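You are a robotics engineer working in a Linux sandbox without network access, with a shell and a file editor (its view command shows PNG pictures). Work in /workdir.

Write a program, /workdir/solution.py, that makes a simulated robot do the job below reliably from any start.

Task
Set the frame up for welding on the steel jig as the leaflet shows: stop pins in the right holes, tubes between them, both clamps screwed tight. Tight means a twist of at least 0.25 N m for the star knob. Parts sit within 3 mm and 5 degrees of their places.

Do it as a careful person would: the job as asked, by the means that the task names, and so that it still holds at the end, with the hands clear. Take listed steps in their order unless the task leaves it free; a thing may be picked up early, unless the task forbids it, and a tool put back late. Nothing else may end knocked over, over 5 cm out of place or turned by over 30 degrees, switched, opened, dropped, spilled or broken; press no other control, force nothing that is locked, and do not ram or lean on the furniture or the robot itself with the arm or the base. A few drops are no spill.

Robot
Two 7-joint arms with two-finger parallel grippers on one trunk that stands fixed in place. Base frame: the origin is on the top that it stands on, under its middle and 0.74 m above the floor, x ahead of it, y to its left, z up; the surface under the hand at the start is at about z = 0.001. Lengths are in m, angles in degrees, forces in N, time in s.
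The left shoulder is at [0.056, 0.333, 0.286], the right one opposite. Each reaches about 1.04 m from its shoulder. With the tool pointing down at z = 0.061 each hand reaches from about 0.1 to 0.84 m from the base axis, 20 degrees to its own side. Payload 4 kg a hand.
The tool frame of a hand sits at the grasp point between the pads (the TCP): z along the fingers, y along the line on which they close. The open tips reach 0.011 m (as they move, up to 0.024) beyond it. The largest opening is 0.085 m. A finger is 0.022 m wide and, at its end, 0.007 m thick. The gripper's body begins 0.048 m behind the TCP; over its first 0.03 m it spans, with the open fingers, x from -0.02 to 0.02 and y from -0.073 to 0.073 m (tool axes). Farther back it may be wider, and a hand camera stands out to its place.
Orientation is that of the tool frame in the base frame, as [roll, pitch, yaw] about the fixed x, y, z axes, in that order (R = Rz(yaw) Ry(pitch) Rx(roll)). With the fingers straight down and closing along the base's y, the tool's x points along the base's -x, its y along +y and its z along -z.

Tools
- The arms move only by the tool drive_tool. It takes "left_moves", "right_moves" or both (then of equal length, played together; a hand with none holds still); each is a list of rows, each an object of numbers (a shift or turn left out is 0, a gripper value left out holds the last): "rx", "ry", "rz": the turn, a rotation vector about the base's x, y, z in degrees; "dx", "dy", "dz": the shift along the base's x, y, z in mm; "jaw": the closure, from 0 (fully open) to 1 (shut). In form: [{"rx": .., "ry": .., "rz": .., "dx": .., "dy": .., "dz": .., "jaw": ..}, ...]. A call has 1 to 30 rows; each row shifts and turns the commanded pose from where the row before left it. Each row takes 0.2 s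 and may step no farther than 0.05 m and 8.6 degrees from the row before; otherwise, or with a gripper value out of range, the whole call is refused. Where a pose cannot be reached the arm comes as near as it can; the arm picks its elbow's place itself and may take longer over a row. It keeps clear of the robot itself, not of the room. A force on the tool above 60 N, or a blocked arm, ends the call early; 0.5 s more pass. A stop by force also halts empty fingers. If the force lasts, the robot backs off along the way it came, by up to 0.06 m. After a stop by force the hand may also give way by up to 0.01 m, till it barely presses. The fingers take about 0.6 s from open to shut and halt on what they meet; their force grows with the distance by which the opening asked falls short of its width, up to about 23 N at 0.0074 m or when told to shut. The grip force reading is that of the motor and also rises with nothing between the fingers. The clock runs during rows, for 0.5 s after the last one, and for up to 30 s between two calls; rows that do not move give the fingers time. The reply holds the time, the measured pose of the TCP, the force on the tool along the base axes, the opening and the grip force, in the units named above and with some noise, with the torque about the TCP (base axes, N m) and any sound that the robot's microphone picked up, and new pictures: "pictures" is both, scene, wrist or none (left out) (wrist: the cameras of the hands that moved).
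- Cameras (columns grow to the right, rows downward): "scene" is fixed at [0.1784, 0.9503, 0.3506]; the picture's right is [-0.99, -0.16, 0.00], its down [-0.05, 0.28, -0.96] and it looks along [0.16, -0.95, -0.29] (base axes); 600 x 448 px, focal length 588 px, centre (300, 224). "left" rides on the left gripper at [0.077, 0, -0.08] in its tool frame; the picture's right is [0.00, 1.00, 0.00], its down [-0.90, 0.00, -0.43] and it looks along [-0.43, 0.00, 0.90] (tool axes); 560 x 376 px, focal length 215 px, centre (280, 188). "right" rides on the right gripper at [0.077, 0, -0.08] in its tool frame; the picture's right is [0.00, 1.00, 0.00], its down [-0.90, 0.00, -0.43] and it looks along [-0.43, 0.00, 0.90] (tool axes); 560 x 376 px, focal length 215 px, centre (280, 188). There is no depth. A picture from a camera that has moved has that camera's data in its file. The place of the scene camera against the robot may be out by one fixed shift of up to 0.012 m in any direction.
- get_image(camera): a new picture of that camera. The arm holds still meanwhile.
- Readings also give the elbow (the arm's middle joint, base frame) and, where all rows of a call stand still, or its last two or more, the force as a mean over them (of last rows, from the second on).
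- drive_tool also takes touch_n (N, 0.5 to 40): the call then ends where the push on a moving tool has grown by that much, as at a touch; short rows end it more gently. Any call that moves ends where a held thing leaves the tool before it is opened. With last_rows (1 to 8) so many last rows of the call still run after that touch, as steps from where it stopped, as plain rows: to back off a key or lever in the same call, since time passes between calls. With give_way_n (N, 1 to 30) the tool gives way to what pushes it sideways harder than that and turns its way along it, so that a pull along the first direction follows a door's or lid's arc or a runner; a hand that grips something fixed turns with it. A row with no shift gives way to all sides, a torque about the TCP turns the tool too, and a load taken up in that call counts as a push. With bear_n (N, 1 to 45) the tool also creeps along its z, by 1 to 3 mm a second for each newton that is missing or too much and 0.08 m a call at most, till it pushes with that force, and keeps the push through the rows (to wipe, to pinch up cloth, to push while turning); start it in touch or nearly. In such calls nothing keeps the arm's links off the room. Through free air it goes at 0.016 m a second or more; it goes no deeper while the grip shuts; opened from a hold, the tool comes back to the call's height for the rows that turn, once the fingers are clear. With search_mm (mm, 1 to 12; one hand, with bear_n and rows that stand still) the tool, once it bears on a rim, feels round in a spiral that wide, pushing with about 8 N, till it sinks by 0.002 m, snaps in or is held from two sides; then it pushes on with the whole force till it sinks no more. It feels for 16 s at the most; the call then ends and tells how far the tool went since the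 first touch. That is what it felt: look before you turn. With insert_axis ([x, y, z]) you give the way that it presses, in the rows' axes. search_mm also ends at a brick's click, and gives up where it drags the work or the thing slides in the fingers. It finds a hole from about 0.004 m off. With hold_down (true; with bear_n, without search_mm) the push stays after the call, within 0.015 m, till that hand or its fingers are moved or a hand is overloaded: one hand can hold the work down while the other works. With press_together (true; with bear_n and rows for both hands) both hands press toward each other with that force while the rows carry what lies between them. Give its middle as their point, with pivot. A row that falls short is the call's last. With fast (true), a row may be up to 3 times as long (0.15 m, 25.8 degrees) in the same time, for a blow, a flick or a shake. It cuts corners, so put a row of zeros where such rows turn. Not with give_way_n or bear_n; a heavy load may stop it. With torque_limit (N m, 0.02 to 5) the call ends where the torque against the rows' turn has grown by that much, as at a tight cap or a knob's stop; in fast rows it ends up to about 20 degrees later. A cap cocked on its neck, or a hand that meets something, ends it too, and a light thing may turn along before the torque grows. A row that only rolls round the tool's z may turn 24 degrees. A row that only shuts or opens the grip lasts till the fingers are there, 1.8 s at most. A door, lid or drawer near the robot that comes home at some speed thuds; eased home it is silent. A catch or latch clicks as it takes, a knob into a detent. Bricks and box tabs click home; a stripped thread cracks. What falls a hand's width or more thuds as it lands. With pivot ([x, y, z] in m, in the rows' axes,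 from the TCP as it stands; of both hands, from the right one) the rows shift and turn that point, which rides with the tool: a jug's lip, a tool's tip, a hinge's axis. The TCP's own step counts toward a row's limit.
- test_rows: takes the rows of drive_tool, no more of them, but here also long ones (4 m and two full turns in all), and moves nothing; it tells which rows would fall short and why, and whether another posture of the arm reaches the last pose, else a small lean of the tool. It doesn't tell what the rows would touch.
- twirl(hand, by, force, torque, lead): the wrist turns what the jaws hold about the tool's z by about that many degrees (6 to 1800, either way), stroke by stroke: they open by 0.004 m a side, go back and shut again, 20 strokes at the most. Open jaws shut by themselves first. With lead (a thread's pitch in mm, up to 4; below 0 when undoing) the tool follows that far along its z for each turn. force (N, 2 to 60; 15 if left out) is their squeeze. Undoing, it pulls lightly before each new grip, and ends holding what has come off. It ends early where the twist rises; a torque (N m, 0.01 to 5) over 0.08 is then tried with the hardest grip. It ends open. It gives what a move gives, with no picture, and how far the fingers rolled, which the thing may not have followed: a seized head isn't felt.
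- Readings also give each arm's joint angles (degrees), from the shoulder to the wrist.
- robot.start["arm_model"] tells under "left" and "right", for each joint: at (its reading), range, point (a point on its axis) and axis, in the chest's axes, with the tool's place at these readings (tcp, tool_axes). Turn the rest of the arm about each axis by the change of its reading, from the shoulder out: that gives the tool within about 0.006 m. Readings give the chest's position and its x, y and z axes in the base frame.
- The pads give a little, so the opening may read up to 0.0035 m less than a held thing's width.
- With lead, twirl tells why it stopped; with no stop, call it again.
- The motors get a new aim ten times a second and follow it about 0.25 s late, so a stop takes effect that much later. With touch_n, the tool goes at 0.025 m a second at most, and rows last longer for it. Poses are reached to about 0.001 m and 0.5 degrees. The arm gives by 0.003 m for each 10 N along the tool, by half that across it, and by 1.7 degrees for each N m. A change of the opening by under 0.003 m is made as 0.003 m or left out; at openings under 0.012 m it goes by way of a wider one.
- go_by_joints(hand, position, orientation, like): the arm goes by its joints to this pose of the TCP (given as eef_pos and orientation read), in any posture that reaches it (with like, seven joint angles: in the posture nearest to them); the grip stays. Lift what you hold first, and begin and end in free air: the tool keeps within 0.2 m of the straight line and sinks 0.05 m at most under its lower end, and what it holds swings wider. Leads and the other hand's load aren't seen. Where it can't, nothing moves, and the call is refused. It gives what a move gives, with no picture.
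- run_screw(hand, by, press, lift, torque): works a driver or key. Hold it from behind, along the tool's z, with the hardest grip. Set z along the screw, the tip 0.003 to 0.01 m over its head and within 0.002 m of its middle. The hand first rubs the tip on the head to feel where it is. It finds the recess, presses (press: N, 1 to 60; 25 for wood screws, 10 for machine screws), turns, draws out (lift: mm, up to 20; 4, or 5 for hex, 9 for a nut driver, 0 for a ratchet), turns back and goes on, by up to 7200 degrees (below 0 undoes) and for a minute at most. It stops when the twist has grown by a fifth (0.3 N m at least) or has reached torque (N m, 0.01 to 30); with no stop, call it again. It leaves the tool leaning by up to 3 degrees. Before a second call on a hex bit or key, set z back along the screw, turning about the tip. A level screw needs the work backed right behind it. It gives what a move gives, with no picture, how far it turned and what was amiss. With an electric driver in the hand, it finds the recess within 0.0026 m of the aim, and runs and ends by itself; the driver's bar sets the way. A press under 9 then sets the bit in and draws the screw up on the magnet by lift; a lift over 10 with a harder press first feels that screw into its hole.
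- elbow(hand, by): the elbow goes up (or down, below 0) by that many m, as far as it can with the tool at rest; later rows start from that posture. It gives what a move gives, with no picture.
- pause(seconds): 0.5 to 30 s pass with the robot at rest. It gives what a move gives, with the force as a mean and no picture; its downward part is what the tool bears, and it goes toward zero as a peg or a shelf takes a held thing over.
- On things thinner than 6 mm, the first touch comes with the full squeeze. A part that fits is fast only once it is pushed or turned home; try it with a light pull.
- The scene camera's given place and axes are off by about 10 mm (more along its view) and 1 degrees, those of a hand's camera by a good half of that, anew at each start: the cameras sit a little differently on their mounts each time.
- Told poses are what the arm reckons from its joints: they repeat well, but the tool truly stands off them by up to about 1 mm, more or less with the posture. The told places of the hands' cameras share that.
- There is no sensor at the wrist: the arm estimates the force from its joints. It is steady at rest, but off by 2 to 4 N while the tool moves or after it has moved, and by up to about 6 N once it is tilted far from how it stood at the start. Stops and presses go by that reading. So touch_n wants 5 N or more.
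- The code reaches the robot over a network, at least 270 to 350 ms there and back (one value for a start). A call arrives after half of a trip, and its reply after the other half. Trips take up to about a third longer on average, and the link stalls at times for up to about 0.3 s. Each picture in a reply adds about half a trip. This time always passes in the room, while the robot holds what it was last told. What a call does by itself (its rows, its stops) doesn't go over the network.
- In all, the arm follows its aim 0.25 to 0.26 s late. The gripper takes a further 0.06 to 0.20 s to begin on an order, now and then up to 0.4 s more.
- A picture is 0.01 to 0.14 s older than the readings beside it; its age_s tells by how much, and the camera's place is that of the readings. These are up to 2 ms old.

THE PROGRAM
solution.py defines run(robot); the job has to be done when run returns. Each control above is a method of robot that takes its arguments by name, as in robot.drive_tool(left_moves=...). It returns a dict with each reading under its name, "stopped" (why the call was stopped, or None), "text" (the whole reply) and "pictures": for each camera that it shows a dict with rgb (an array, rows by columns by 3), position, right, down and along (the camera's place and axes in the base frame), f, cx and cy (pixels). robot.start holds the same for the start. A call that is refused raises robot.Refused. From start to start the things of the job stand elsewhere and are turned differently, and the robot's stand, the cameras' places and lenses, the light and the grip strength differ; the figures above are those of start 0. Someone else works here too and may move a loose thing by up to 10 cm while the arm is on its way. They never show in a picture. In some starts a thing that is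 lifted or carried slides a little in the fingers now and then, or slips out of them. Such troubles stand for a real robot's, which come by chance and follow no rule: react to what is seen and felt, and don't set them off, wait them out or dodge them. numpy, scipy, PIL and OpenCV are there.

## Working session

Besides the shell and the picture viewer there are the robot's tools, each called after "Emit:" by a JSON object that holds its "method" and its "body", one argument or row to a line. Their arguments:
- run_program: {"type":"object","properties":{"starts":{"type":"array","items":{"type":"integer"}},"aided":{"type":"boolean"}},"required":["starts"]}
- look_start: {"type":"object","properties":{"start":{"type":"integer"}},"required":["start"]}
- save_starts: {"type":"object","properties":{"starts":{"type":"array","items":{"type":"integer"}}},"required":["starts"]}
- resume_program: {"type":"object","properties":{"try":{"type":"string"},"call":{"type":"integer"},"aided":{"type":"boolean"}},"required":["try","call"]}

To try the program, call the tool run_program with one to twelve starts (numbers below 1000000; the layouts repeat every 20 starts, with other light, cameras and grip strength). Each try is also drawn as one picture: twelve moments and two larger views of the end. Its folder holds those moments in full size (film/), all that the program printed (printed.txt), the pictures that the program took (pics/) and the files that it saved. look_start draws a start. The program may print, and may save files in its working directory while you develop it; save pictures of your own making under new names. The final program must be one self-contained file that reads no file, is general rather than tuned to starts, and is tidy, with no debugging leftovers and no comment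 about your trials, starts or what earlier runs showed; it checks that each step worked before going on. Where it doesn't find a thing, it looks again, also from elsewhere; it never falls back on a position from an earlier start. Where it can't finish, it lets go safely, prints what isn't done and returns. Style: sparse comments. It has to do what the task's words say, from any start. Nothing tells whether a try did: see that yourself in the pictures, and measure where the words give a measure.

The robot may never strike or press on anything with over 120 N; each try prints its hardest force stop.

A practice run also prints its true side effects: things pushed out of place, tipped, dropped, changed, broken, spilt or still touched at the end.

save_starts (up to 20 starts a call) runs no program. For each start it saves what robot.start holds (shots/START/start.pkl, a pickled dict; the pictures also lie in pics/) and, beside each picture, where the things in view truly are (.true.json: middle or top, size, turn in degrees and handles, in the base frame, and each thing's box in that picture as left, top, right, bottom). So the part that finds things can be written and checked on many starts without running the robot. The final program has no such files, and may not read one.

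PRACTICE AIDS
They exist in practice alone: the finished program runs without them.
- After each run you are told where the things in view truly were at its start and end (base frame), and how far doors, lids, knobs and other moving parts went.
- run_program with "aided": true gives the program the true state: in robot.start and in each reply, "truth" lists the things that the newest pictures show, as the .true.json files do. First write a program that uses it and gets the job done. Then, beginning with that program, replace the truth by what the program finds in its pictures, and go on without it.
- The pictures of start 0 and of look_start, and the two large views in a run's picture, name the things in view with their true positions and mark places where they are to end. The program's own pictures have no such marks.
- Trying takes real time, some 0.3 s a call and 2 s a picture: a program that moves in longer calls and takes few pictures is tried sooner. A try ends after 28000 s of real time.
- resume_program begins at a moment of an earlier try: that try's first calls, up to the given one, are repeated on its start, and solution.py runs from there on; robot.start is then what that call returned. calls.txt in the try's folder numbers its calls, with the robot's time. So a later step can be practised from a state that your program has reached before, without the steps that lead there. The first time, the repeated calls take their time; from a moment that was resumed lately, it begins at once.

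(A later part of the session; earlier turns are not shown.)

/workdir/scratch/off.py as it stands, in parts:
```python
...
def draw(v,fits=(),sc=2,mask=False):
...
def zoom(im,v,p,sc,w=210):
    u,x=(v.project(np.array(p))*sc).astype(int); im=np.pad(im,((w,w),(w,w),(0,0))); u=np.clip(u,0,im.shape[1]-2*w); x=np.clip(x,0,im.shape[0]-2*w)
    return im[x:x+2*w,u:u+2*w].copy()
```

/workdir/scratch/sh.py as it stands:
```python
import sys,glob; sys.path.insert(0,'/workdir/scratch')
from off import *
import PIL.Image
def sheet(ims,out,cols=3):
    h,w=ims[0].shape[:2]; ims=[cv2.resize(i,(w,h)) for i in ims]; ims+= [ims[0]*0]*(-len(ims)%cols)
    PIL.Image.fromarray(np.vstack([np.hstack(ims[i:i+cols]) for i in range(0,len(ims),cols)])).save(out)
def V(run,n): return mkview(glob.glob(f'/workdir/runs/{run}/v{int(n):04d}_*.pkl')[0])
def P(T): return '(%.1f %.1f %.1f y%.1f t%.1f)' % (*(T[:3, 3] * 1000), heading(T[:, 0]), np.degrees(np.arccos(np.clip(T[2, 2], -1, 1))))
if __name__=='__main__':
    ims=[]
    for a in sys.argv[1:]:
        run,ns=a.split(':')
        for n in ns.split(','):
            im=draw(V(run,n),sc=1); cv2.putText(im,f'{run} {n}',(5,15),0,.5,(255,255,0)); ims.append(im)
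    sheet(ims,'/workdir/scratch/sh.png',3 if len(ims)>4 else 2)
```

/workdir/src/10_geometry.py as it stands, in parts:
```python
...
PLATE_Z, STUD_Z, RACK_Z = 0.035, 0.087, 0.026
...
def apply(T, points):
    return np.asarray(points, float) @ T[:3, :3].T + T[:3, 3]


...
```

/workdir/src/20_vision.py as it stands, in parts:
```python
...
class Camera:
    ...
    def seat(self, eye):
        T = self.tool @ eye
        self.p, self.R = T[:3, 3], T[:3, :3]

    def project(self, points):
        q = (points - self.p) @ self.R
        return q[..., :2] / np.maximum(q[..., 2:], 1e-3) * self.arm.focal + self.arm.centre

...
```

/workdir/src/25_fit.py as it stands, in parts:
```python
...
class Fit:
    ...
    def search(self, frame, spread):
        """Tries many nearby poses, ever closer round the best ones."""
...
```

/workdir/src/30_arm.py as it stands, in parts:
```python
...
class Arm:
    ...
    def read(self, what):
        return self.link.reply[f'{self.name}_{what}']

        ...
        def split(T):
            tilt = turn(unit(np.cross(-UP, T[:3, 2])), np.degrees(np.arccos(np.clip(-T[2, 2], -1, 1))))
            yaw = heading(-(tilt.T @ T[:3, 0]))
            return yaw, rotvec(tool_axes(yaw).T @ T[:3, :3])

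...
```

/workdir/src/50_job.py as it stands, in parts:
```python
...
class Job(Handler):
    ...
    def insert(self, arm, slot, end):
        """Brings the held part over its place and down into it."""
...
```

View /workdir/scratch/sh.png

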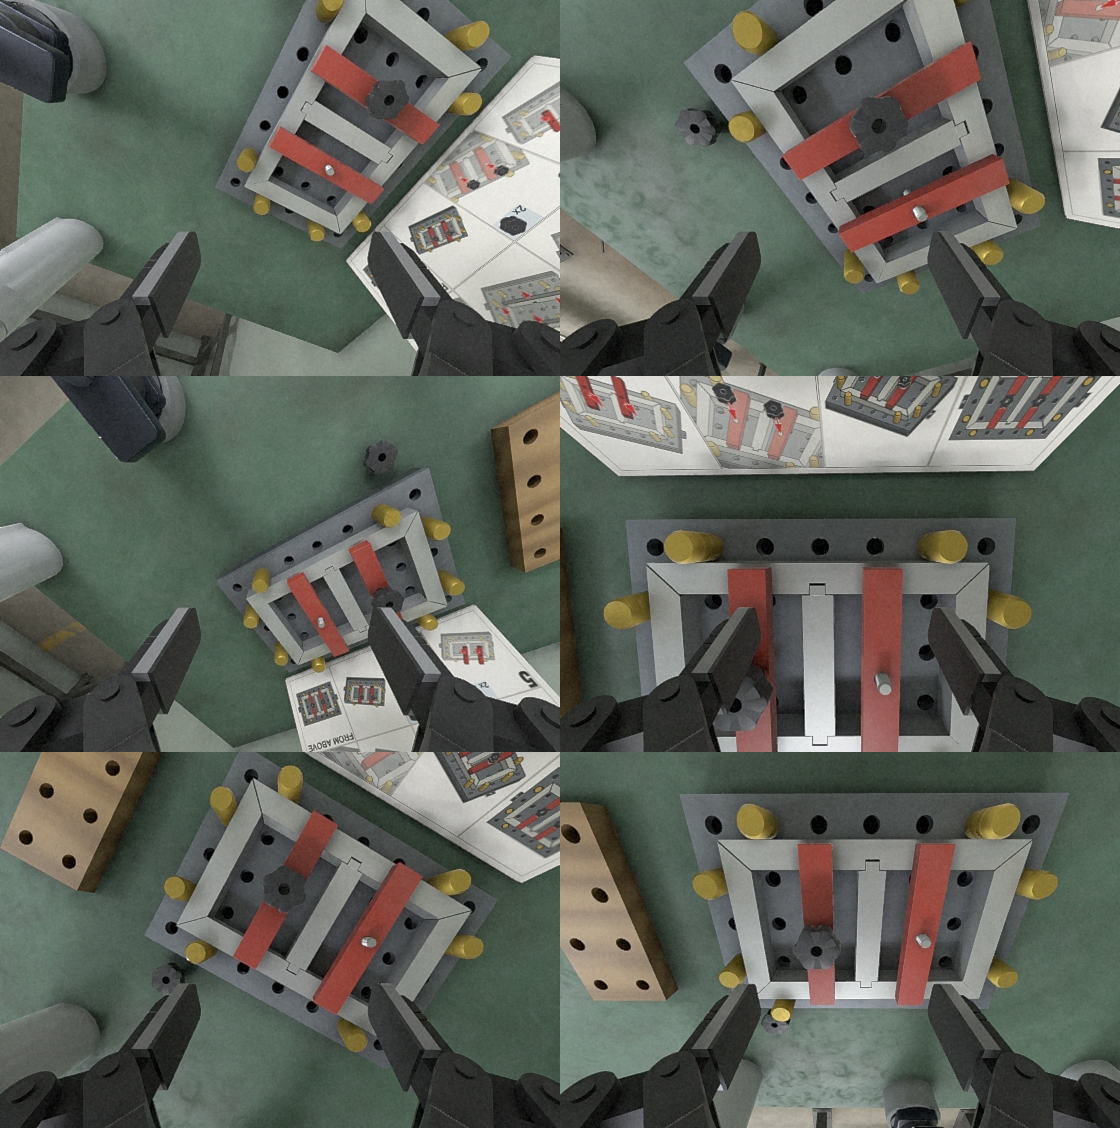

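```bash
cd /workdir; grep -h 'fit identify star' runs/020_start25/log.txt | cut -c1-130 | sort -t'g' -k3 | awk '{print}' | head -60; echo; grep -h -B0 'SEEK' runs/0{17,18,19,20}_start*/log.txt | cut -c1-170 | head -80
```

```text
[466 1182s]    fit identify star knob (334.3 91.5 37.8 y2.2 t66.2) sh0.43 m0.67 ag0.63 ti0.85 no truth
[466 1182s]    fit identify star knob (336.5 117.4 25.0 y31.5 t37.0) sh0.50 m0.64 ag0.56 ti0.87 no truth
[466 1182s]    fit identify star knob (336.7 145.0 44.5 y1.1 t90.9) sh0.67 m0.66 ag0.59 ti0.94 no truth
[466 1182s]    fit identify star knob (338.1 87.3 36.4 y-8.6 t59.3) sh0.43 m0.70 ag0.63 ti0.77 no truth
[466 1182s]    fit identify star knob (340.2 -3.9 62.0 y22.3 t128.5) sh0.75 m0.69 ag0.62 ti0.89 no truth
[479 1217s]    fit identify star knob (347.4 141.1 73.9 y170.7 t110.9) sh0.00 m0.75 ag0.59 ti0.53 no truth
[479 1217s]    fit identify star knob (349.8 18.7 55.7 y-83.0 t93.5) sh1.00 m0.58 ag0.56 ti0.96 no truth
[479 1217s]    fit identify star knob (369.0 -61.4 53.6 y172.3 t104.3) sh0.86 m0.62 ag0.56 ti0.88 no truth
[479 1217s]    fit identify star knob (413.7 143.3 68.7 y4.2 t111.0) sh0.00 m0.76 ag0.76 ti0.52 no truth
[479 1217s]    fit identify star knob (413.8 143.4 68.4 y4.4 t110.9) sh0.00 m0.76 ag0.76 ti0.52 no truth
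[486 1248s]    fit identify star knob (325.5 184.7 102.9 y-99.1 t119.5) sh0.00 m0.79 ag0.72 ti0.80 no truth
[486 1248s]    fit identify star knob (325.9 184.8 102.4 y-99.4 t119.7) sh0.00 m0.80 ag0.72 ti0.80 no truth
[486 1248s]    fit identify star knob (338.1 120.0 49.1 y-178.6 t75.4) sh0.75 m0.69 ag0.65 ti0.94 no truth
[486 1248s]    fit identify star knob (350.2 189.6 60.7 y-114.2 t120.6) sh0.00 m0.68 ag0.60 ti0.83 no truth
[486 1248s]    fit identify star knob (516.1 90.3 15.7 y-90.3 t83.3) sh0.00 m0.80 ag0.64 ti0.54 no truth
[492 1276s]    fit identify star knob (324.7 203.7 39.2 y69.4 t46.8) sh0.89 m0.66 ag0.58 ti0.97 no truth
[492 1276s]    fit identify star knob (331.9 119.6 45.7 y178.1 t76.5) sh0.50 m0.74 ag0.60 ti0.82 no truth
[492 1276s]    fit identify star knob (336.8 119.9 49.4 y179.8 t74.6) sh0.75 m0.73 ag0.71 ti0.95 no truth
[492 1276s]    fit identify star knob (339.9 144.3 54.6 y-0.2 t84.9) sh1.00 m0.76 ag0.67 ti0.67 no truth
[492 1276s]    fit identify star knob (340.0 144.3 54.9 y-0.1 t84.8) sh1.00 m0.76 ag0.65 ti0.66 no truth
[492 1276s]    fit identify star knob (345.8 134.0 39.7 y61.0 t22.7) sh0.78 m0.74 ag0.64 ti0.89 no truth
[492 1276s]    fit identify star knob (347.0 135.1 40.8 y62.9 t23.8) sh0.78 m0.75 ag0.63 ti0.87 no truth
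[492 1276s]    fit identify star knob (422.8 12.7 39.6 y4.7 t56.6) sh0.62 m0.63 ag0.59 ti0.73 no truth
[499 1310s]    fit identify star knob (215.0 233.6 -0.3 y21.9 t2.0) sh1.00 m0.97 ag0.94 ti0.88 err[ 0.2 -0.  -0.8] yaw23.0 tilt0
[499 1310s]    fit identify star knob (215.0 233.6 -0.3 y82.0 t1.8) sh1.00 m0.97 ag0.94 ti0.88 err[ 0.2 -0.  -0.8] yaw23.0 tilt0
[499 1310s]    fit identify star knob (215.1 233.4 -0.2 y-157.9 t2.2) sh1.00 m0.97 ag0.94 ti0.88 err[ 0.3 -0.1 -0.7] yaw23.0 tilt0
[499 1310s]    fit identify star knob (215.1 233.7 -0.3 y21.9 t1.6) sh1.00 m0.97 ag0.94 ti0.88 err[ 0.2  0.  -0.8] yaw23.0 tilt0
[499 1310s]    fit identify star knob (215.1 233.7 -0.3 y22.0 t1.6) sh1.00 m0.97 ag0.94 ti0.88 err[ 0.2  0.  -0.8] yaw23.0 tilt0
[499 1310s]    fit identify star knob (215.1 233.7 -0.3 y22.1 t1.7) sh1.00 m0.97 ag0.94 ti0.88 err[ 0.3  0.  -0.8] yaw23.0 tilt0
[499 1310s]    fit identify star knob (215.6 235.0 38.8 y22.1 t177.2) sh1.00 m0.77 ag0.59 ti0.86 err[ 0.4  0.4 11.3] yaw23.0 tilt0
[499 1310s]    fit identify star knob (215.7 235.1 38.7 y22.1 t177.2) sh1.00 m0.77 ag0.59 ti0.86 err[ 0.4  0.4 11.2] yaw23.0 tilt0
[499 1310s]    fit identify star knob (336.7 143.7 50.3 y1.6 t84.4) sh0.00 m0.71 ag0.59 ti0.74 no truth
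[499 1310s]    fit identify star knob (337.3 142.6 37.5 y-1.2 t85.1) sh0.00 m0.69 ag0.58 ti0.91 no truth

[7 646s] SEEK short tube [ 0.429 -0.421  0.013] ('(429.0 -420.5 25.0 y1.8 t180.0)', 'err[ 0.   0.5 -0.5] yaw-178.0 tilt0')
--
[13 680s] SEEK short tube [ 0.429 -0.421  0.013] ('(428.8 -420.6 25.0 y1.9 t180.0)', 'err[-0.2  0.4 -0.5] yaw-178.0 tilt0')
--
[19 710s] SEEK short tube [ 0.429 -0.421  0.013] ('(428.6 -420.6 25.0 y1.9 t180.0)', 'err[-0.4  0.4 -0.5] yaw-178.0 tilt0')
--
[25 742s] SEEK short tube [ 0.429 -0.421  0.012] ('(428.7 -420.5 -0.0 y-178.1 t0.0)', 'err[-0.3  0.5 -0.5] yaw-178.0 tilt0')
--
[31 774s] SEEK short tube [ 0.429 -0.421  0.012] ('(428.9 -420.4 -0.0 y-178.0 t0.0)', 'err[-0.1  0.6 -0.5] yaw-178.0 tilt0')
--
[37 803s] SEEK short tube [ 0.429 -0.42   0.012] ('(429.1 -420.6 -0.0 y-178.0 t0.0)', 'err[ 0.1  0.4 -0.5] yaw-178.0 tilt0')
--
[43 828s] SEEK short tube [ 0.429 -0.421  0.012] ('(429.1 -420.7 -0.0 y-178.0 t0.0)', 'err[ 0.1  0.3 -0.5] yaw-178.0 tilt0')
--
[49 858s] SEEK short tube [ 0.429 -0.421  0.012] ('(428.9 -420.4 -0.0 y-178.1 t0.0)', 'err[-0.1  0.6 -0.5] yaw-178.0 tilt0')
--
[56 884s] SEEK short tube [ 0.429 -0.42   0.012] ('(429.0 -420.4 -0.0 y-177.9 t0.0)', 'err[ 0.   0.6 -0.5] yaw-178.0 tilt0')
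--
[62 917s] SEEK short tube [ 0.429 -0.42   0.012] ('(429.1 -420.5 -0.0 y-178.0 t0.0)', 'err[ 0.1  0.5 -0.5] yaw-178.0 tilt0')
--
[68 951s] SEEK short tube [ 0.429 -0.42   0.012] ('(428.9 -420.3 0.0 y-178.1 t0.0)', 'err[-0.1  0.7 -0.5] yaw-178.0 tilt0')
--
[74 986s] SEEK short tube [ 0.429 -0.42   0.013] ('(428.8 -420.6 0.0 y-178.1 t0.0)', 'err[-0.2  0.4 -0.5] yaw-178.0 tilt0')
--
[80 1020s] SEEK short tube [ 0.429 -0.421  0.013] ('(428.8 -420.7 0.0 y-178.1 t0.0)', 'err[-0.2  0.3 -0.5] yaw-178.0 tilt0')
--
[86 1054s] SEEK short tube [ 0.429 -0.421  0.013] ('(428.6 -420.5 0.0 y-178.2 t0.0)', 'err[-0.4  0.5 -0.5] yaw-178.0 tilt0')
--
[92 1087s] SEEK short tube [ 0.429 -0.42   0.013] ('(428.9 -420.5 -0.0 y-178.1 t0.0)', 'err[-0.1  0.5 -0.5] yaw-178.0 tilt0')
--
[98 1116s] SEEK short tube [ 0.429 -0.421  0.012] ('(428.9 -420.7 0.0 y-178.0 t0.0)', 'err[-0.1  0.3 -0.5] yaw-178.0 tilt0')
--
[104 1140s] SEEK short tube [ 0.429 -0.421  0.013] ('(428.8 -420.5 0.0 y-178.1 t0.0)', 'err[-0.2  0.5 -0.5] yaw-178.0 tilt0')
--
[110 1164s] SEEK short tube [ 0.429 -0.421  0.013] ('(428.7 -420.4 0.0 y-178.0 t0.0)', 'err[-0.3  0.6 -0.5] yaw-178.0 tilt0')
--
[116 1198s] SEEK short tube [ 0.429 -0.42   0.013] ('(429.0 -420.3 0.0 y-178.0 t0.0)', 'err[ 0.   0.7 -0.5] yaw-178.0 tilt0')
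--
[122 1230s] SEEK short tube [ 0.429 -0.42   0.013] ('(428.9 -420.6 0.0 y-178.0 t0.0)', 'err[-0.1  0.4 -0.5] yaw-178.0 tilt0')
--
[128 1263s] SEEK short tube [ 0.429 -0.421  0.013] ('(428.9 -420.5 0.0 y-178.0 t0.0)', 'err[-0.1  0.5 -0.5] yaw-178.0 tilt0')
--
[134 1290s] SEEK short tube [ 0.429 -0.42   0.013] ('(429.0 -420.6 -0.0 y-178.0 t0.0)', 'err[-0.   0.4 -0.5] yaw-178.0 tilt0')
--
[140 1317s] SEEK short tube [ 0.429 -0.421  0.012] ('(429.0 -420.7 0.0 y-177.9 t0.0)', 'err[ 0.   0.3 -0.5] yaw-178.0 tilt0')
--
[146 1349s] SEEK short tube [ 0.429 -0.421  0.013] ('(428.8 -420.4 -0.0 y-178.1 t0.0)', 'err[-0.2  0.6 -0.5] yaw-178.0 tilt0')
--
[153 1380s] SEEK short tube [ 0.429 -0.42   0.012] ('(429.0 -420.5 -0.0 y-178.1 t0.0)', 'err[ 0.   0.5 -0.5] yaw-178.0 tilt0')
--
[16 656s] SEEK short tube [ 0.49  -0.386  0.013] ('(488.8 -387.0 25.0 y2.2 t180.0)', 'err[-0.2  0.  -0.5] yaw-178.0 tilt0')
--
[35 699s] SEEK short tube [ 0.474 -0.356  0.107] ('(480.8 -372.1 0.0 y-164.8 t0.0)', 'err[-0.2 -0.1 -0.5] yaw-165.0 tilt0')
--
[112 849s] SEEK cross tube [ 0.45  -0.444  0.112] ('(453.2 -445.0 0.0 y-175.0 t0.0)', 'err[ 0.2  0.  -0.5] yaw-85.0 tilt0')
--
[115 1416s] SEEK star knob [0.225 0.4   0.013] ('(225.0 401.2 -0.0 y17.5 t0.0)', 'err[-1.   0.2 -0.5] yaw-163.0 tilt0')
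--
[128 1448s] SEEK clamp bar [ 0.381 -0.094  0.067] ('(379.9 -94.6 74.2 y-179.3 t9.3)', 'err[ 0.1 -0.5 -1.4] yaw-179.0 tilt9')
--
[217 1561s] SEEK clamp bar [ 0.381 -0.095  0.083] ('(380.1 -96.1 76.2 y0.5 t11.4)', 'err[-0.5 -0.6 -0.4] yaw-179.0 tilt11')
--
[305 1673s] SEEK clamp bar [ 0.382 -0.095  0.083] ('(380.2 -95.8 75.6 y-179.3 t10.4)', 'err[ 0.4 -0.3 -1. ] yaw-179.0 tilt10')
--
[393 1785s] SEEK clamp bar [ 0.382 -0.095  0.082] ('(380.3 -95.6 76.0 y-179.6 t11.2)', 'err[-0.5  0.2 -0.7] yaw-179.0 tilt11')
--
[478 1892s] SEEK clamp bar [ 0.381 -0.094  0.145] ('(405.5 -138.8 65.9 y31.3 t5.8)', 'err[ 0.2  0.2 -0.7] yaw-149.0 tilt6')
--
[566 2006s] SEEK clamp bar [ 0.406 -0.139  0.073] ('(405.2 -139.7 66.1 y-148.9 t5.7)', 'err[-0.1  0.4 -0.5] yaw-149.0 tilt6')
--
[654 2118s] SEEK clamp bar [ 0.406 -0.14   0.073] ('(405.8 -140.1 65.9 y30.8 t5.3)', 'err[-0.5  0.1 -0.6] yaw-149.0 tilt6')
--
[742 2229s] SEEK clamp bar [ 0.406 -0.141  0.073] ('(405.6 -140.8 65.8 y30.8 t5.3)', 'err[ 0.2  0.4 -0.7] yaw-149.0 tilt6')
--
[830 2338s] SEEK clamp bar [ 0.405 -0.142  0.073] ('(404.3 -141.2 66.0 y-149.0 t5.5)', 'err[ 0.  -0.2 -0.5] yaw-149.0 tilt6')
--
[918 2450s] SEEK clamp bar [ 0.404 -0.141  0.073] ('(403.9 -141.9 66.2 y30.9 t5.7)', 'err[-0.4  0.2 -0.4] yaw-149.0 tilt6')
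--
[1006 2563s] SEEK clamp bar [ 0.403 -0.141  0.073] ('(402.3 -141.2 66.1 y30.8 t5.0)', 'err[-0.1 -0.  -0.4] yaw-149.0 tilt5')
--
```

```bash
cd /workdir; python3 - <<'E'
import glob,re
for f in sorted(glob.glob('runs/0[12]*_start*/log.txt')):
    best={}; 
    lines=open(f).read().split('\n')
    seen=set()
    for i,l in enumerate(lines):
        if 'SEEK' in l:
            n=l.split()[0]; kind=' '.join(l.split()[3:5])
            ags=[float(re.search(r' ag([\d.]+)',x).group(1)) for x in lines[max(0,i-40):i] if x.startswith(n+' ') and 'fit identify' in x and 'sh0.00' not in x]
            key=(kind,l.split("('")[-1][:6])
            if key in seen: continue
            seen.add(key)
            print(f[5:17],n,kind,max(ags,default=None),l.split(']',2)[-1][:110])
E
```

```text
011_start0/l [381 short tube 0.86  ('(382.9 -130.4 47.6 y-0.4 t85.7)', 'err[4.  0.1 0.5] yaw0.0 tilt0')
011_start0/l [394 long tube 0.81  ('(294.1 5.5 47.5 y-90.7 t90.0)', 'err[ 0.6 -0.7 -0.5] yaw-90.0 tilt0')
011_start0/l [423 short tube 0.69  ('(512.0 -292.8 15.7 y30.1 t88.3)', 'err[ 0.7 -1.   3.1] yaw30.0 tilt90')
011_start0/l [445 long tube 0.72  ('(174.5 111.1 17.2 y90.3 t94.5)', 'err[-0.1 -0.8  3.2] yaw-90.0 tilt90')
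011_start0/l [476 long tube 0.93  ('(156.4 111.4 26.5 y89.9 t177.4)', 'err[-0.2 -0.5  1. ] yaw90.0 tilt180')
011_start0/l [500 long tube 0.98  ('(139.9 112.6 12.5 y90.1 t90.0)', 'err[ 0.4 -0.3 -0.5] yaw90.0 tilt90')
011_start0/l [520 long tube 0.92  ('(101.2 169.6 12.5 y88.8 t90.0)', 'err[-0.3 -0.7 -0.5] yaw89.0 tilt90')
011_start0/l [543 long tube 0.87  ('(100.6 169.9 13.1 y88.6 t91.5)', 'err[ 0.1 -0.4 -0.2] yaw89.0 tilt90')
011_start0/l [561 long tube 0.86  ('(101.5 169.9 13.5 y88.6 t92.4)', 'err[-0.  -0.4 -0. ] yaw89.0 tilt90')
011_start0/l [586 long tube 0.92  ('(102.1 166.7 12.6 y89.2 t88.8)', 'err[ 0.6 -0.4 -0.2] yaw89.0 tilt90')
011_start0/l [608 long tube 0.9  ('(103.6 166.8 11.5 y89.4 t87.4)', 'err[ 1.  -0.3 -0.9] yaw89.0 tilt90')
011_start0/l [624 long tube 0.9  ('(104.2 166.8 12.2 y89.3 t87.9)', 'err[ 0.7 -0.3 -0.4] yaw89.0 tilt90')
011_start0/l [640 long tube 0.9  ('(128.8 166.5 12.3 y-91.2 t86.8)', 'err[ 0.3 -0.3  0. ] yaw89.0 tilt90')
011_start3/l [116 stop pin 1.0  ('(472.0 306.2 26.0 y3.0 t0.0)', 'err[-1.   0.2 -0. ] yaw-93.0 tilt0')
011_start3/l [403 star knob 0.98  ('(182.0 339.0 0.0 y-4.4 t0.0)', 'no truth')
011_start3/l [415 star knob 0.98  ('(182.1 338.7 0.0 y-4.8 t0.0)', 'no truth')
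011_start3/l [427 star knob 0.99  ('(182.2 338.9 0.0 y116.0 t0.0)', 'no truth')
011_start3/l [451 star knob 0.97  ('(181.9 339.1 -0.0 y-3.8 t0.0)', 'no truth')
011_start3/l [463 star knob 1.0  ('(181.7 338.9 -0.0 y-4.5 t0.0)', 'no truth')
011_start4/l [166 stop pin 1.0  ('(476.6 306.1 26.0 y19.1 t0.0)', 'err[1.6 1.1 0. ] yaw-89.0 tilt0')
011_start4/l [323 long tube 0.94  ('(388.4 150.1 44.3 y62.9 t91.3)', 'err[ 0.2 -2.2 -4. ] yaw-117.0 tilt90')
011_start4/l [360 long tube 1.0  ('(202.5 190.6 13.7 y-90.2 t91.2)', 'err[ 0.  -0.5  0.4] yaw90.0 tilt90')
011_start4/l [385 long tube 0.97  ('(190.0 151.5 25.0 y90.3 t180.0)', 'err[ 1.  -1.5 -0.5] yaw90.0 tilt180')
011_start4/l [406 long tube 0.94  ('(202.3 151.4 12.5 y-90.0 t90.0)', 'err[ 0.8 -0.6 -0.5] yaw90.0 tilt90')
011_start4/l [443 long tube 1.0  ('(197.0 152.1 25.0 y89.3 t180.0)', 'err[ 1.  -0.9 -0.5] yaw89.0 tilt180')
011_start4/l [473 long tube 0.85  ('(208.6 151.2 12.5 y-91.1 t90.0)', 'err[ 0.1 -0.5 -0.5] yaw-91.0 tilt90')
011_start4/l [493 long tube 1.0  ('(196.9 150.1 -0.0 y-90.9 t0.0)', 'err[ 0.9 -0.9 -0.5] yaw-91.0 tilt0')
011_start5/l [169 stop pin 1.0  ('(287.5 464.0 26.0 y136.6 t0.0)', 'err[-0.5  0.   0. ] yaw-86.0 tilt0')
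011_start5/l [245 long tube 0.95  ('(337.7 325.8 -0.4 y-178.3 t1.3)', 'err[-0.2  0.6 -0.9] yaw-178.0 tilt0')
011_start5/l [464 star knob 0.94  ('(269.6 545.2 -0.0 y4.0 t0.0)', 'no truth')
011_start5/l [478 star knob 0.96  ('(269.5 545.2 0.0 y-56.2 t0.0)', 'no truth')
011_start5/l [534 star knob 0.96  ('(269.9 545.1 0.0 y4.2 t0.0)', 'no truth')
011_start5/l [590 star knob 0.96  ('(269.4 545.2 -0.0 y-56.1 t0.0)', 'no truth')
014_start10/ [563 star knob 0.99  ('(592.4 159.0 -0.0 y115.9 t0.0)', 'no truth')
014_start11/ [236 stop pin 1.0  ('(412.1 414.2 26.0 y-133.5 t0.0)', 'err[-0.9  0.2 -0. ] yaw-82.0 tilt0')
014_start12/ [277 long tube 1.0  ('(290.1 35.4 -0.0 y0.0 t0.0)', 'err[ 0.1  0.4 -0.5] yaw0.0 tilt0')
014_start13/ [256 long tube 0.96  ('(392.9 -227.2 0.0 y-1.4 t0.0)', 'err[-0.1  0.8 -0.5] yaw-1.0 tilt0')
014_start17/ [337 short tube 1.0  ('(429.0 -420.7 25.0 y1.9 t180.0)', 'err[ 0.   0.3 -0.5] yaw-178.0 tilt0')
014_start17/ [348 short tube 0.99  ('(428.8 -420.5 25.0 y2.0 t180.0)', 'err[-0.2  0.5 -0.5] yaw-178.0 tilt0')
014_start17/ [354 short tube 0.86  ('(428.9 -420.5 -0.0 y-178.0 t0.0)', 'err[-0.1  0.5 -0.5] yaw-178.0 tilt0')
014_start17/ [414 short tube 0.88  ('(429.1 -420.4 -0.0 y-178.1 t0.0)', 'err[ 0.1  0.6 -0.5] yaw-178.0 tilt0')
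014_start17/ [439 short tube 0.99  ('(428.6 -420.6 -0.0 y-178.1 t0.0)', 'err[-0.4  0.4 -0.5] yaw-178.0 tilt0')
014_start6/l [465 clamp bar 1.0  ('(-60.9 -350.5 0.0 y102.1 t0.0)', 'err[ 0.1 -0.5 -0.5] yaw-78.0 tilt0')
014_start8/l [408 clamp bar 0.95  ('(216.7 -457.7 0.0 y-177.8 t0.0)', 'err[-0.3  0.3 -0.5] yaw2.0 tilt0')
017_start17/ [7 short tube 0.99  ('(429.0 -420.5 25.0 y1.8 t180.0)', 'err[ 0.   0.5 -0.5] yaw-178.0 tilt0')
017_start17/ [13 short tube 0.97  ('(428.8 -420.6 25.0 y1.9 t180.0)', 'err[-0.2  0.4 -0.5] yaw-178.0 tilt0')
017_start17/ [19 short tube 0.88  ('(428.6 -420.6 25.0 y1.9 t180.0)', 'err[-0.4  0.4 -0.5] yaw-178.0 tilt0')
017_start17/ [25 short tube 1.0  ('(428.7 -420.5 -0.0 y-178.1 t0.0)', 'err[-0.3  0.5 -0.5] yaw-178.0 tilt0')
017_start17/ [31 short tube 0.88  ('(428.9 -420.4 -0.0 y-178.0 t0.0)', 'err[-0.1  0.6 -0.5] yaw-178.0 tilt0')
017_start17/ [37 short tube 0.98  ('(429.1 -420.6 -0.0 y-178.0 t0.0)', 'err[ 0.1  0.4 -0.5] yaw-178.0 tilt0')
018_start17/ [16 short tube 0.99  ('(488.8 -387.0 25.0 y2.2 t180.0)', 'err[-0.2  0.  -0.5] yaw-178.0 tilt0')
018_start17/ [35 short tube 0.99  ('(480.8 -372.1 0.0 y-164.8 t0.0)', 'err[-0.2 -0.1 -0.5] yaw-165.0 tilt0')
018_start17/ [112 cross tube 0.99  ('(453.2 -445.0 0.0 y-175.0 t0.0)', 'err[ 0.2  0.  -0.5] yaw-85.0 tilt0')
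019_start17/ [115 star knob 0.93  ('(225.0 401.2 -0.0 y17.5 t0.0)', 'err[-1.   0.2 -0.5] yaw-163.0 tilt0')
019_start17/ [128 clamp bar 0.93  ('(379.9 -94.6 74.2 y-179.3 t9.3)', 'err[ 0.1 -0.5 -1.4] yaw-179.0 tilt9')
019_start17/ [217 clamp bar 0.94  ('(380.1 -96.1 76.2 y0.5 t11.4)', 'err[-0.5 -0.6 -0.4] yaw-179.0 tilt11')
019_start17/ [305 clamp bar 0.97  ('(380.2 -95.8 75.6 y-179.3 t10.4)', 'err[ 0.4 -0.3 -1. ] yaw-179.0 tilt10')
019_start17/ [393 clamp bar 0.98  ('(380.3 -95.6 76.0 y-179.6 t11.2)', 'err[-0.5  0.2 -0.7] yaw-179.0 tilt11')
019_start17/ [478 clamp bar 0.98  ('(405.5 -138.8 65.9 y31.3 t5.8)', 'err[ 0.2  0.2 -0.7] yaw-149.0 tilt6')
019_start17/ [566 clamp bar 0.71  ('(405.2 -139.7 66.1 y-148.9 t5.7)', 'err[-0.1  0.4 -0.5] yaw-149.0 tilt6')
019_start17/ [654 clamp bar 0.74  ('(405.8 -140.1 65.9 y30.8 t5.3)', 'err[-0.5  0.1 -0.6] yaw-149.0 tilt6')
019_start17/ [742 clamp bar 0.71  ('(405.6 -140.8 65.8 y30.8 t5.3)', 'err[ 0.2  0.4 -0.7] yaw-149.0 tilt6')
019_start17/ [830 clamp bar 0.71  ('(404.3 -141.2 66.0 y-149.0 t5.5)', 'err[ 0.  -0.2 -0.5] yaw-149.0 tilt6')
019_start17/ [918 clamp bar 0.74  ('(403.9 -141.9 66.2 y30.9 t5.7)', 'err[-0.4  0.2 -0.4] yaw-149.0 tilt6')
019_start17/ [1006 clamp bar 0.85  ('(402.3 -141.2 66.1 y30.8 t5.0)', 'err[-0.1 -0.  -0.4] yaw-149.0 tilt5')
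019_start17/ [1094 clamp bar 0.78  ('(404.7 -142.6 66.1 y31.1 t5.5)', 'err[ 0.4  0.5 -0.5] yaw-149.0 tilt6')
019_start17/ [1182 clamp bar 0.78  ('(406.7 -144.3 65.9 y-148.9 t5.3)', 'err[ 0.3 -0.2 -0.6] yaw-149.0 tilt6')
019_start17/ [1271 clamp bar 0.8  ('(407.7 -145.1 65.6 y30.9 t5.2)', 'err[ 0.3  0.1 -0.9] yaw-149.0 tilt6')
019_start17/ [1363 clamp bar 0.74  ('(410.1 -144.8 65.6 y30.8 t5.2)', 'err[-0.3  0.5  0.1] yaw-149.0 tilt6')
019_start17/ [1452 clamp bar 0.97  ('(414.2 -141.5 61.3 y-148.5 t16.3)', 'err[-0.4  0.5 -0.5] yaw-148.0 tilt18')
019_start17/ [1541 clamp bar 0.96  ('(413.8 -143.6 61.0 y31.8 t17.2)', 'err[0.1 0.2 0.2] yaw-148.0 tilt18')
019_start17/ [1630 clamp bar 0.97  ('(414.6 -144.1 61.0 y-148.3 t15.7)', 'err[-0.2  0.8  0.2] yaw-148.0 tilt18')
019_start17/ [1719 clamp bar 0.96  ('(414.0 -143.5 61.0 y32.5 t17.0)', 'err[0.4 0.3 0.1] yaw-148.0 tilt18')
019_start17/ [1897 clamp bar 0.92  ('(413.5 -143.0 60.8 y-147.5 t17.4)', 'err[-0.2  0.8 -0.1] yaw-147.0 tilt18')
019_start17/ [1986 clamp bar 0.97  ('(412.9 -142.2 60.4 y-147.4 t17.2)', 'err[ 0.3  0.6 -0.4] yaw-147.0 tilt18')
019_start17/ [2074 clamp bar 0.95  ('(412.2 -141.9 60.9 y-147.4 t17.0)', 'err[-0.4  0.9  0. ] yaw-147.0 tilt18')
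019_start17/ [2168 clamp bar 0.91  ('(411.8 -141.1 60.5 y32.4 t17.4)', 'err[-0.8  0.7 -0.4] yaw-147.0 tilt18')
020_start20/ [76 stop pin 0.9  ('(411.6 305.5 26.0 y-12.0 t0.0)', 'err[-0.4 -0.5  0. ] yaw-110.0 tilt0')
020_start20/ [291 long tube 0.93  ('(289.1 254.7 12.5 y-179.6 t90.0)', 'err[ 0.  -1.8 -0.5] yaw-179.0 tilt90')
020_start20/ [323 long tube 0.97  ('(152.4 227.1 0.0 y179.6 t0.0)', 'err[ 0.4 -0.9 -0.5] yaw180.0 tilt0')
020_start20/ [343 long tube 1.0  ('(152.6 228.0 -0.0 y179.2 t0.0)', 'err[ 0.6 -1.  -0.5] yaw179.0 tilt0')
020_start20/ [414 short tube 0.97  ('(490.8 -289.4 -0.0 y3.0 t0.0)', 'err[-0.2 -0.4 -0.5] yaw3.0 tilt0')
020_start20/ [484 clamp bar 0.99  ('(187.1 -165.0 0.0 y107.8 t0.0)', 'err[ 0.1  1.  -0.5] yaw108.0 tilt0')
020_start22/ [244 stop pin 1.0  ('(411.9 265.2 26.0 y61.2 t0.0)', 'err[-0.1  0.2  0. ] yaw-90.0 tilt0')
020_start24/ [438 star knob 0.89  ('(382.8 54.1 86.2 y54.1 t14.3)', 'err[-0.1  0.1  0.3] yaw-67.0 tilt11')
020_start25/ [466 star knob 0.63  ('(340.2 -3.9 62.0 y22.3 t128.5)', 'no truth')
020_start25/ [486 star knob 0.65  ('(338.1 120.0 49.1 y-178.6 t75.4)', 'no truth')
020_start25/ [492 star knob 0.71  ('(339.9 144.3 54.6 y-0.2 t84.9)', 'no truth')
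020_start25/ [499 star knob 0.94  ('(215.5 234.3 -0.0 y21.7 t0.0)', 'err[ 0.5  0.3 -0.5] yaw23.0 tilt0')
```

```bash
cd /workdir; cat > scratch/t17.py <<'E'
import sys; sys.path.insert(0,'/workdir/scratch')
from sh import *
ims=[]
for n,s in ((76,-1),(54,-1),(48,1),(45,1),(38,1),(34,1)):
    v=V('020_start25',n); J=v.d['jig'] if v.d['jig'] is not None else v.d['wjig']
    if v.d['jig'] is None:
        a=V('020_start25',48); v.arm.eye=a.arm.eye; v.seat(a.arm.eye); J=a.d['jig']
    im=draw(v,sc=4)
    for z in (0,0.005):
      for p in apply(J,[(x,s*y,z-PLATE_Z) for x in (-.02,.02) for y in (.175,.199)]):
        cv2.circle(im,tuple(((v.project(p)+.5)*4).astype(int)),2,(255,0,255) if z else (0,255,255),-1)
    ims.append(zoom(im,v,apply(J,(0,s*.187,-PLATE_Z)),4,180))
sheet(ims,'/workdir/scratch/sh.png',3)
E
python3 scratch/t17.py
```

```text
(no output)
```

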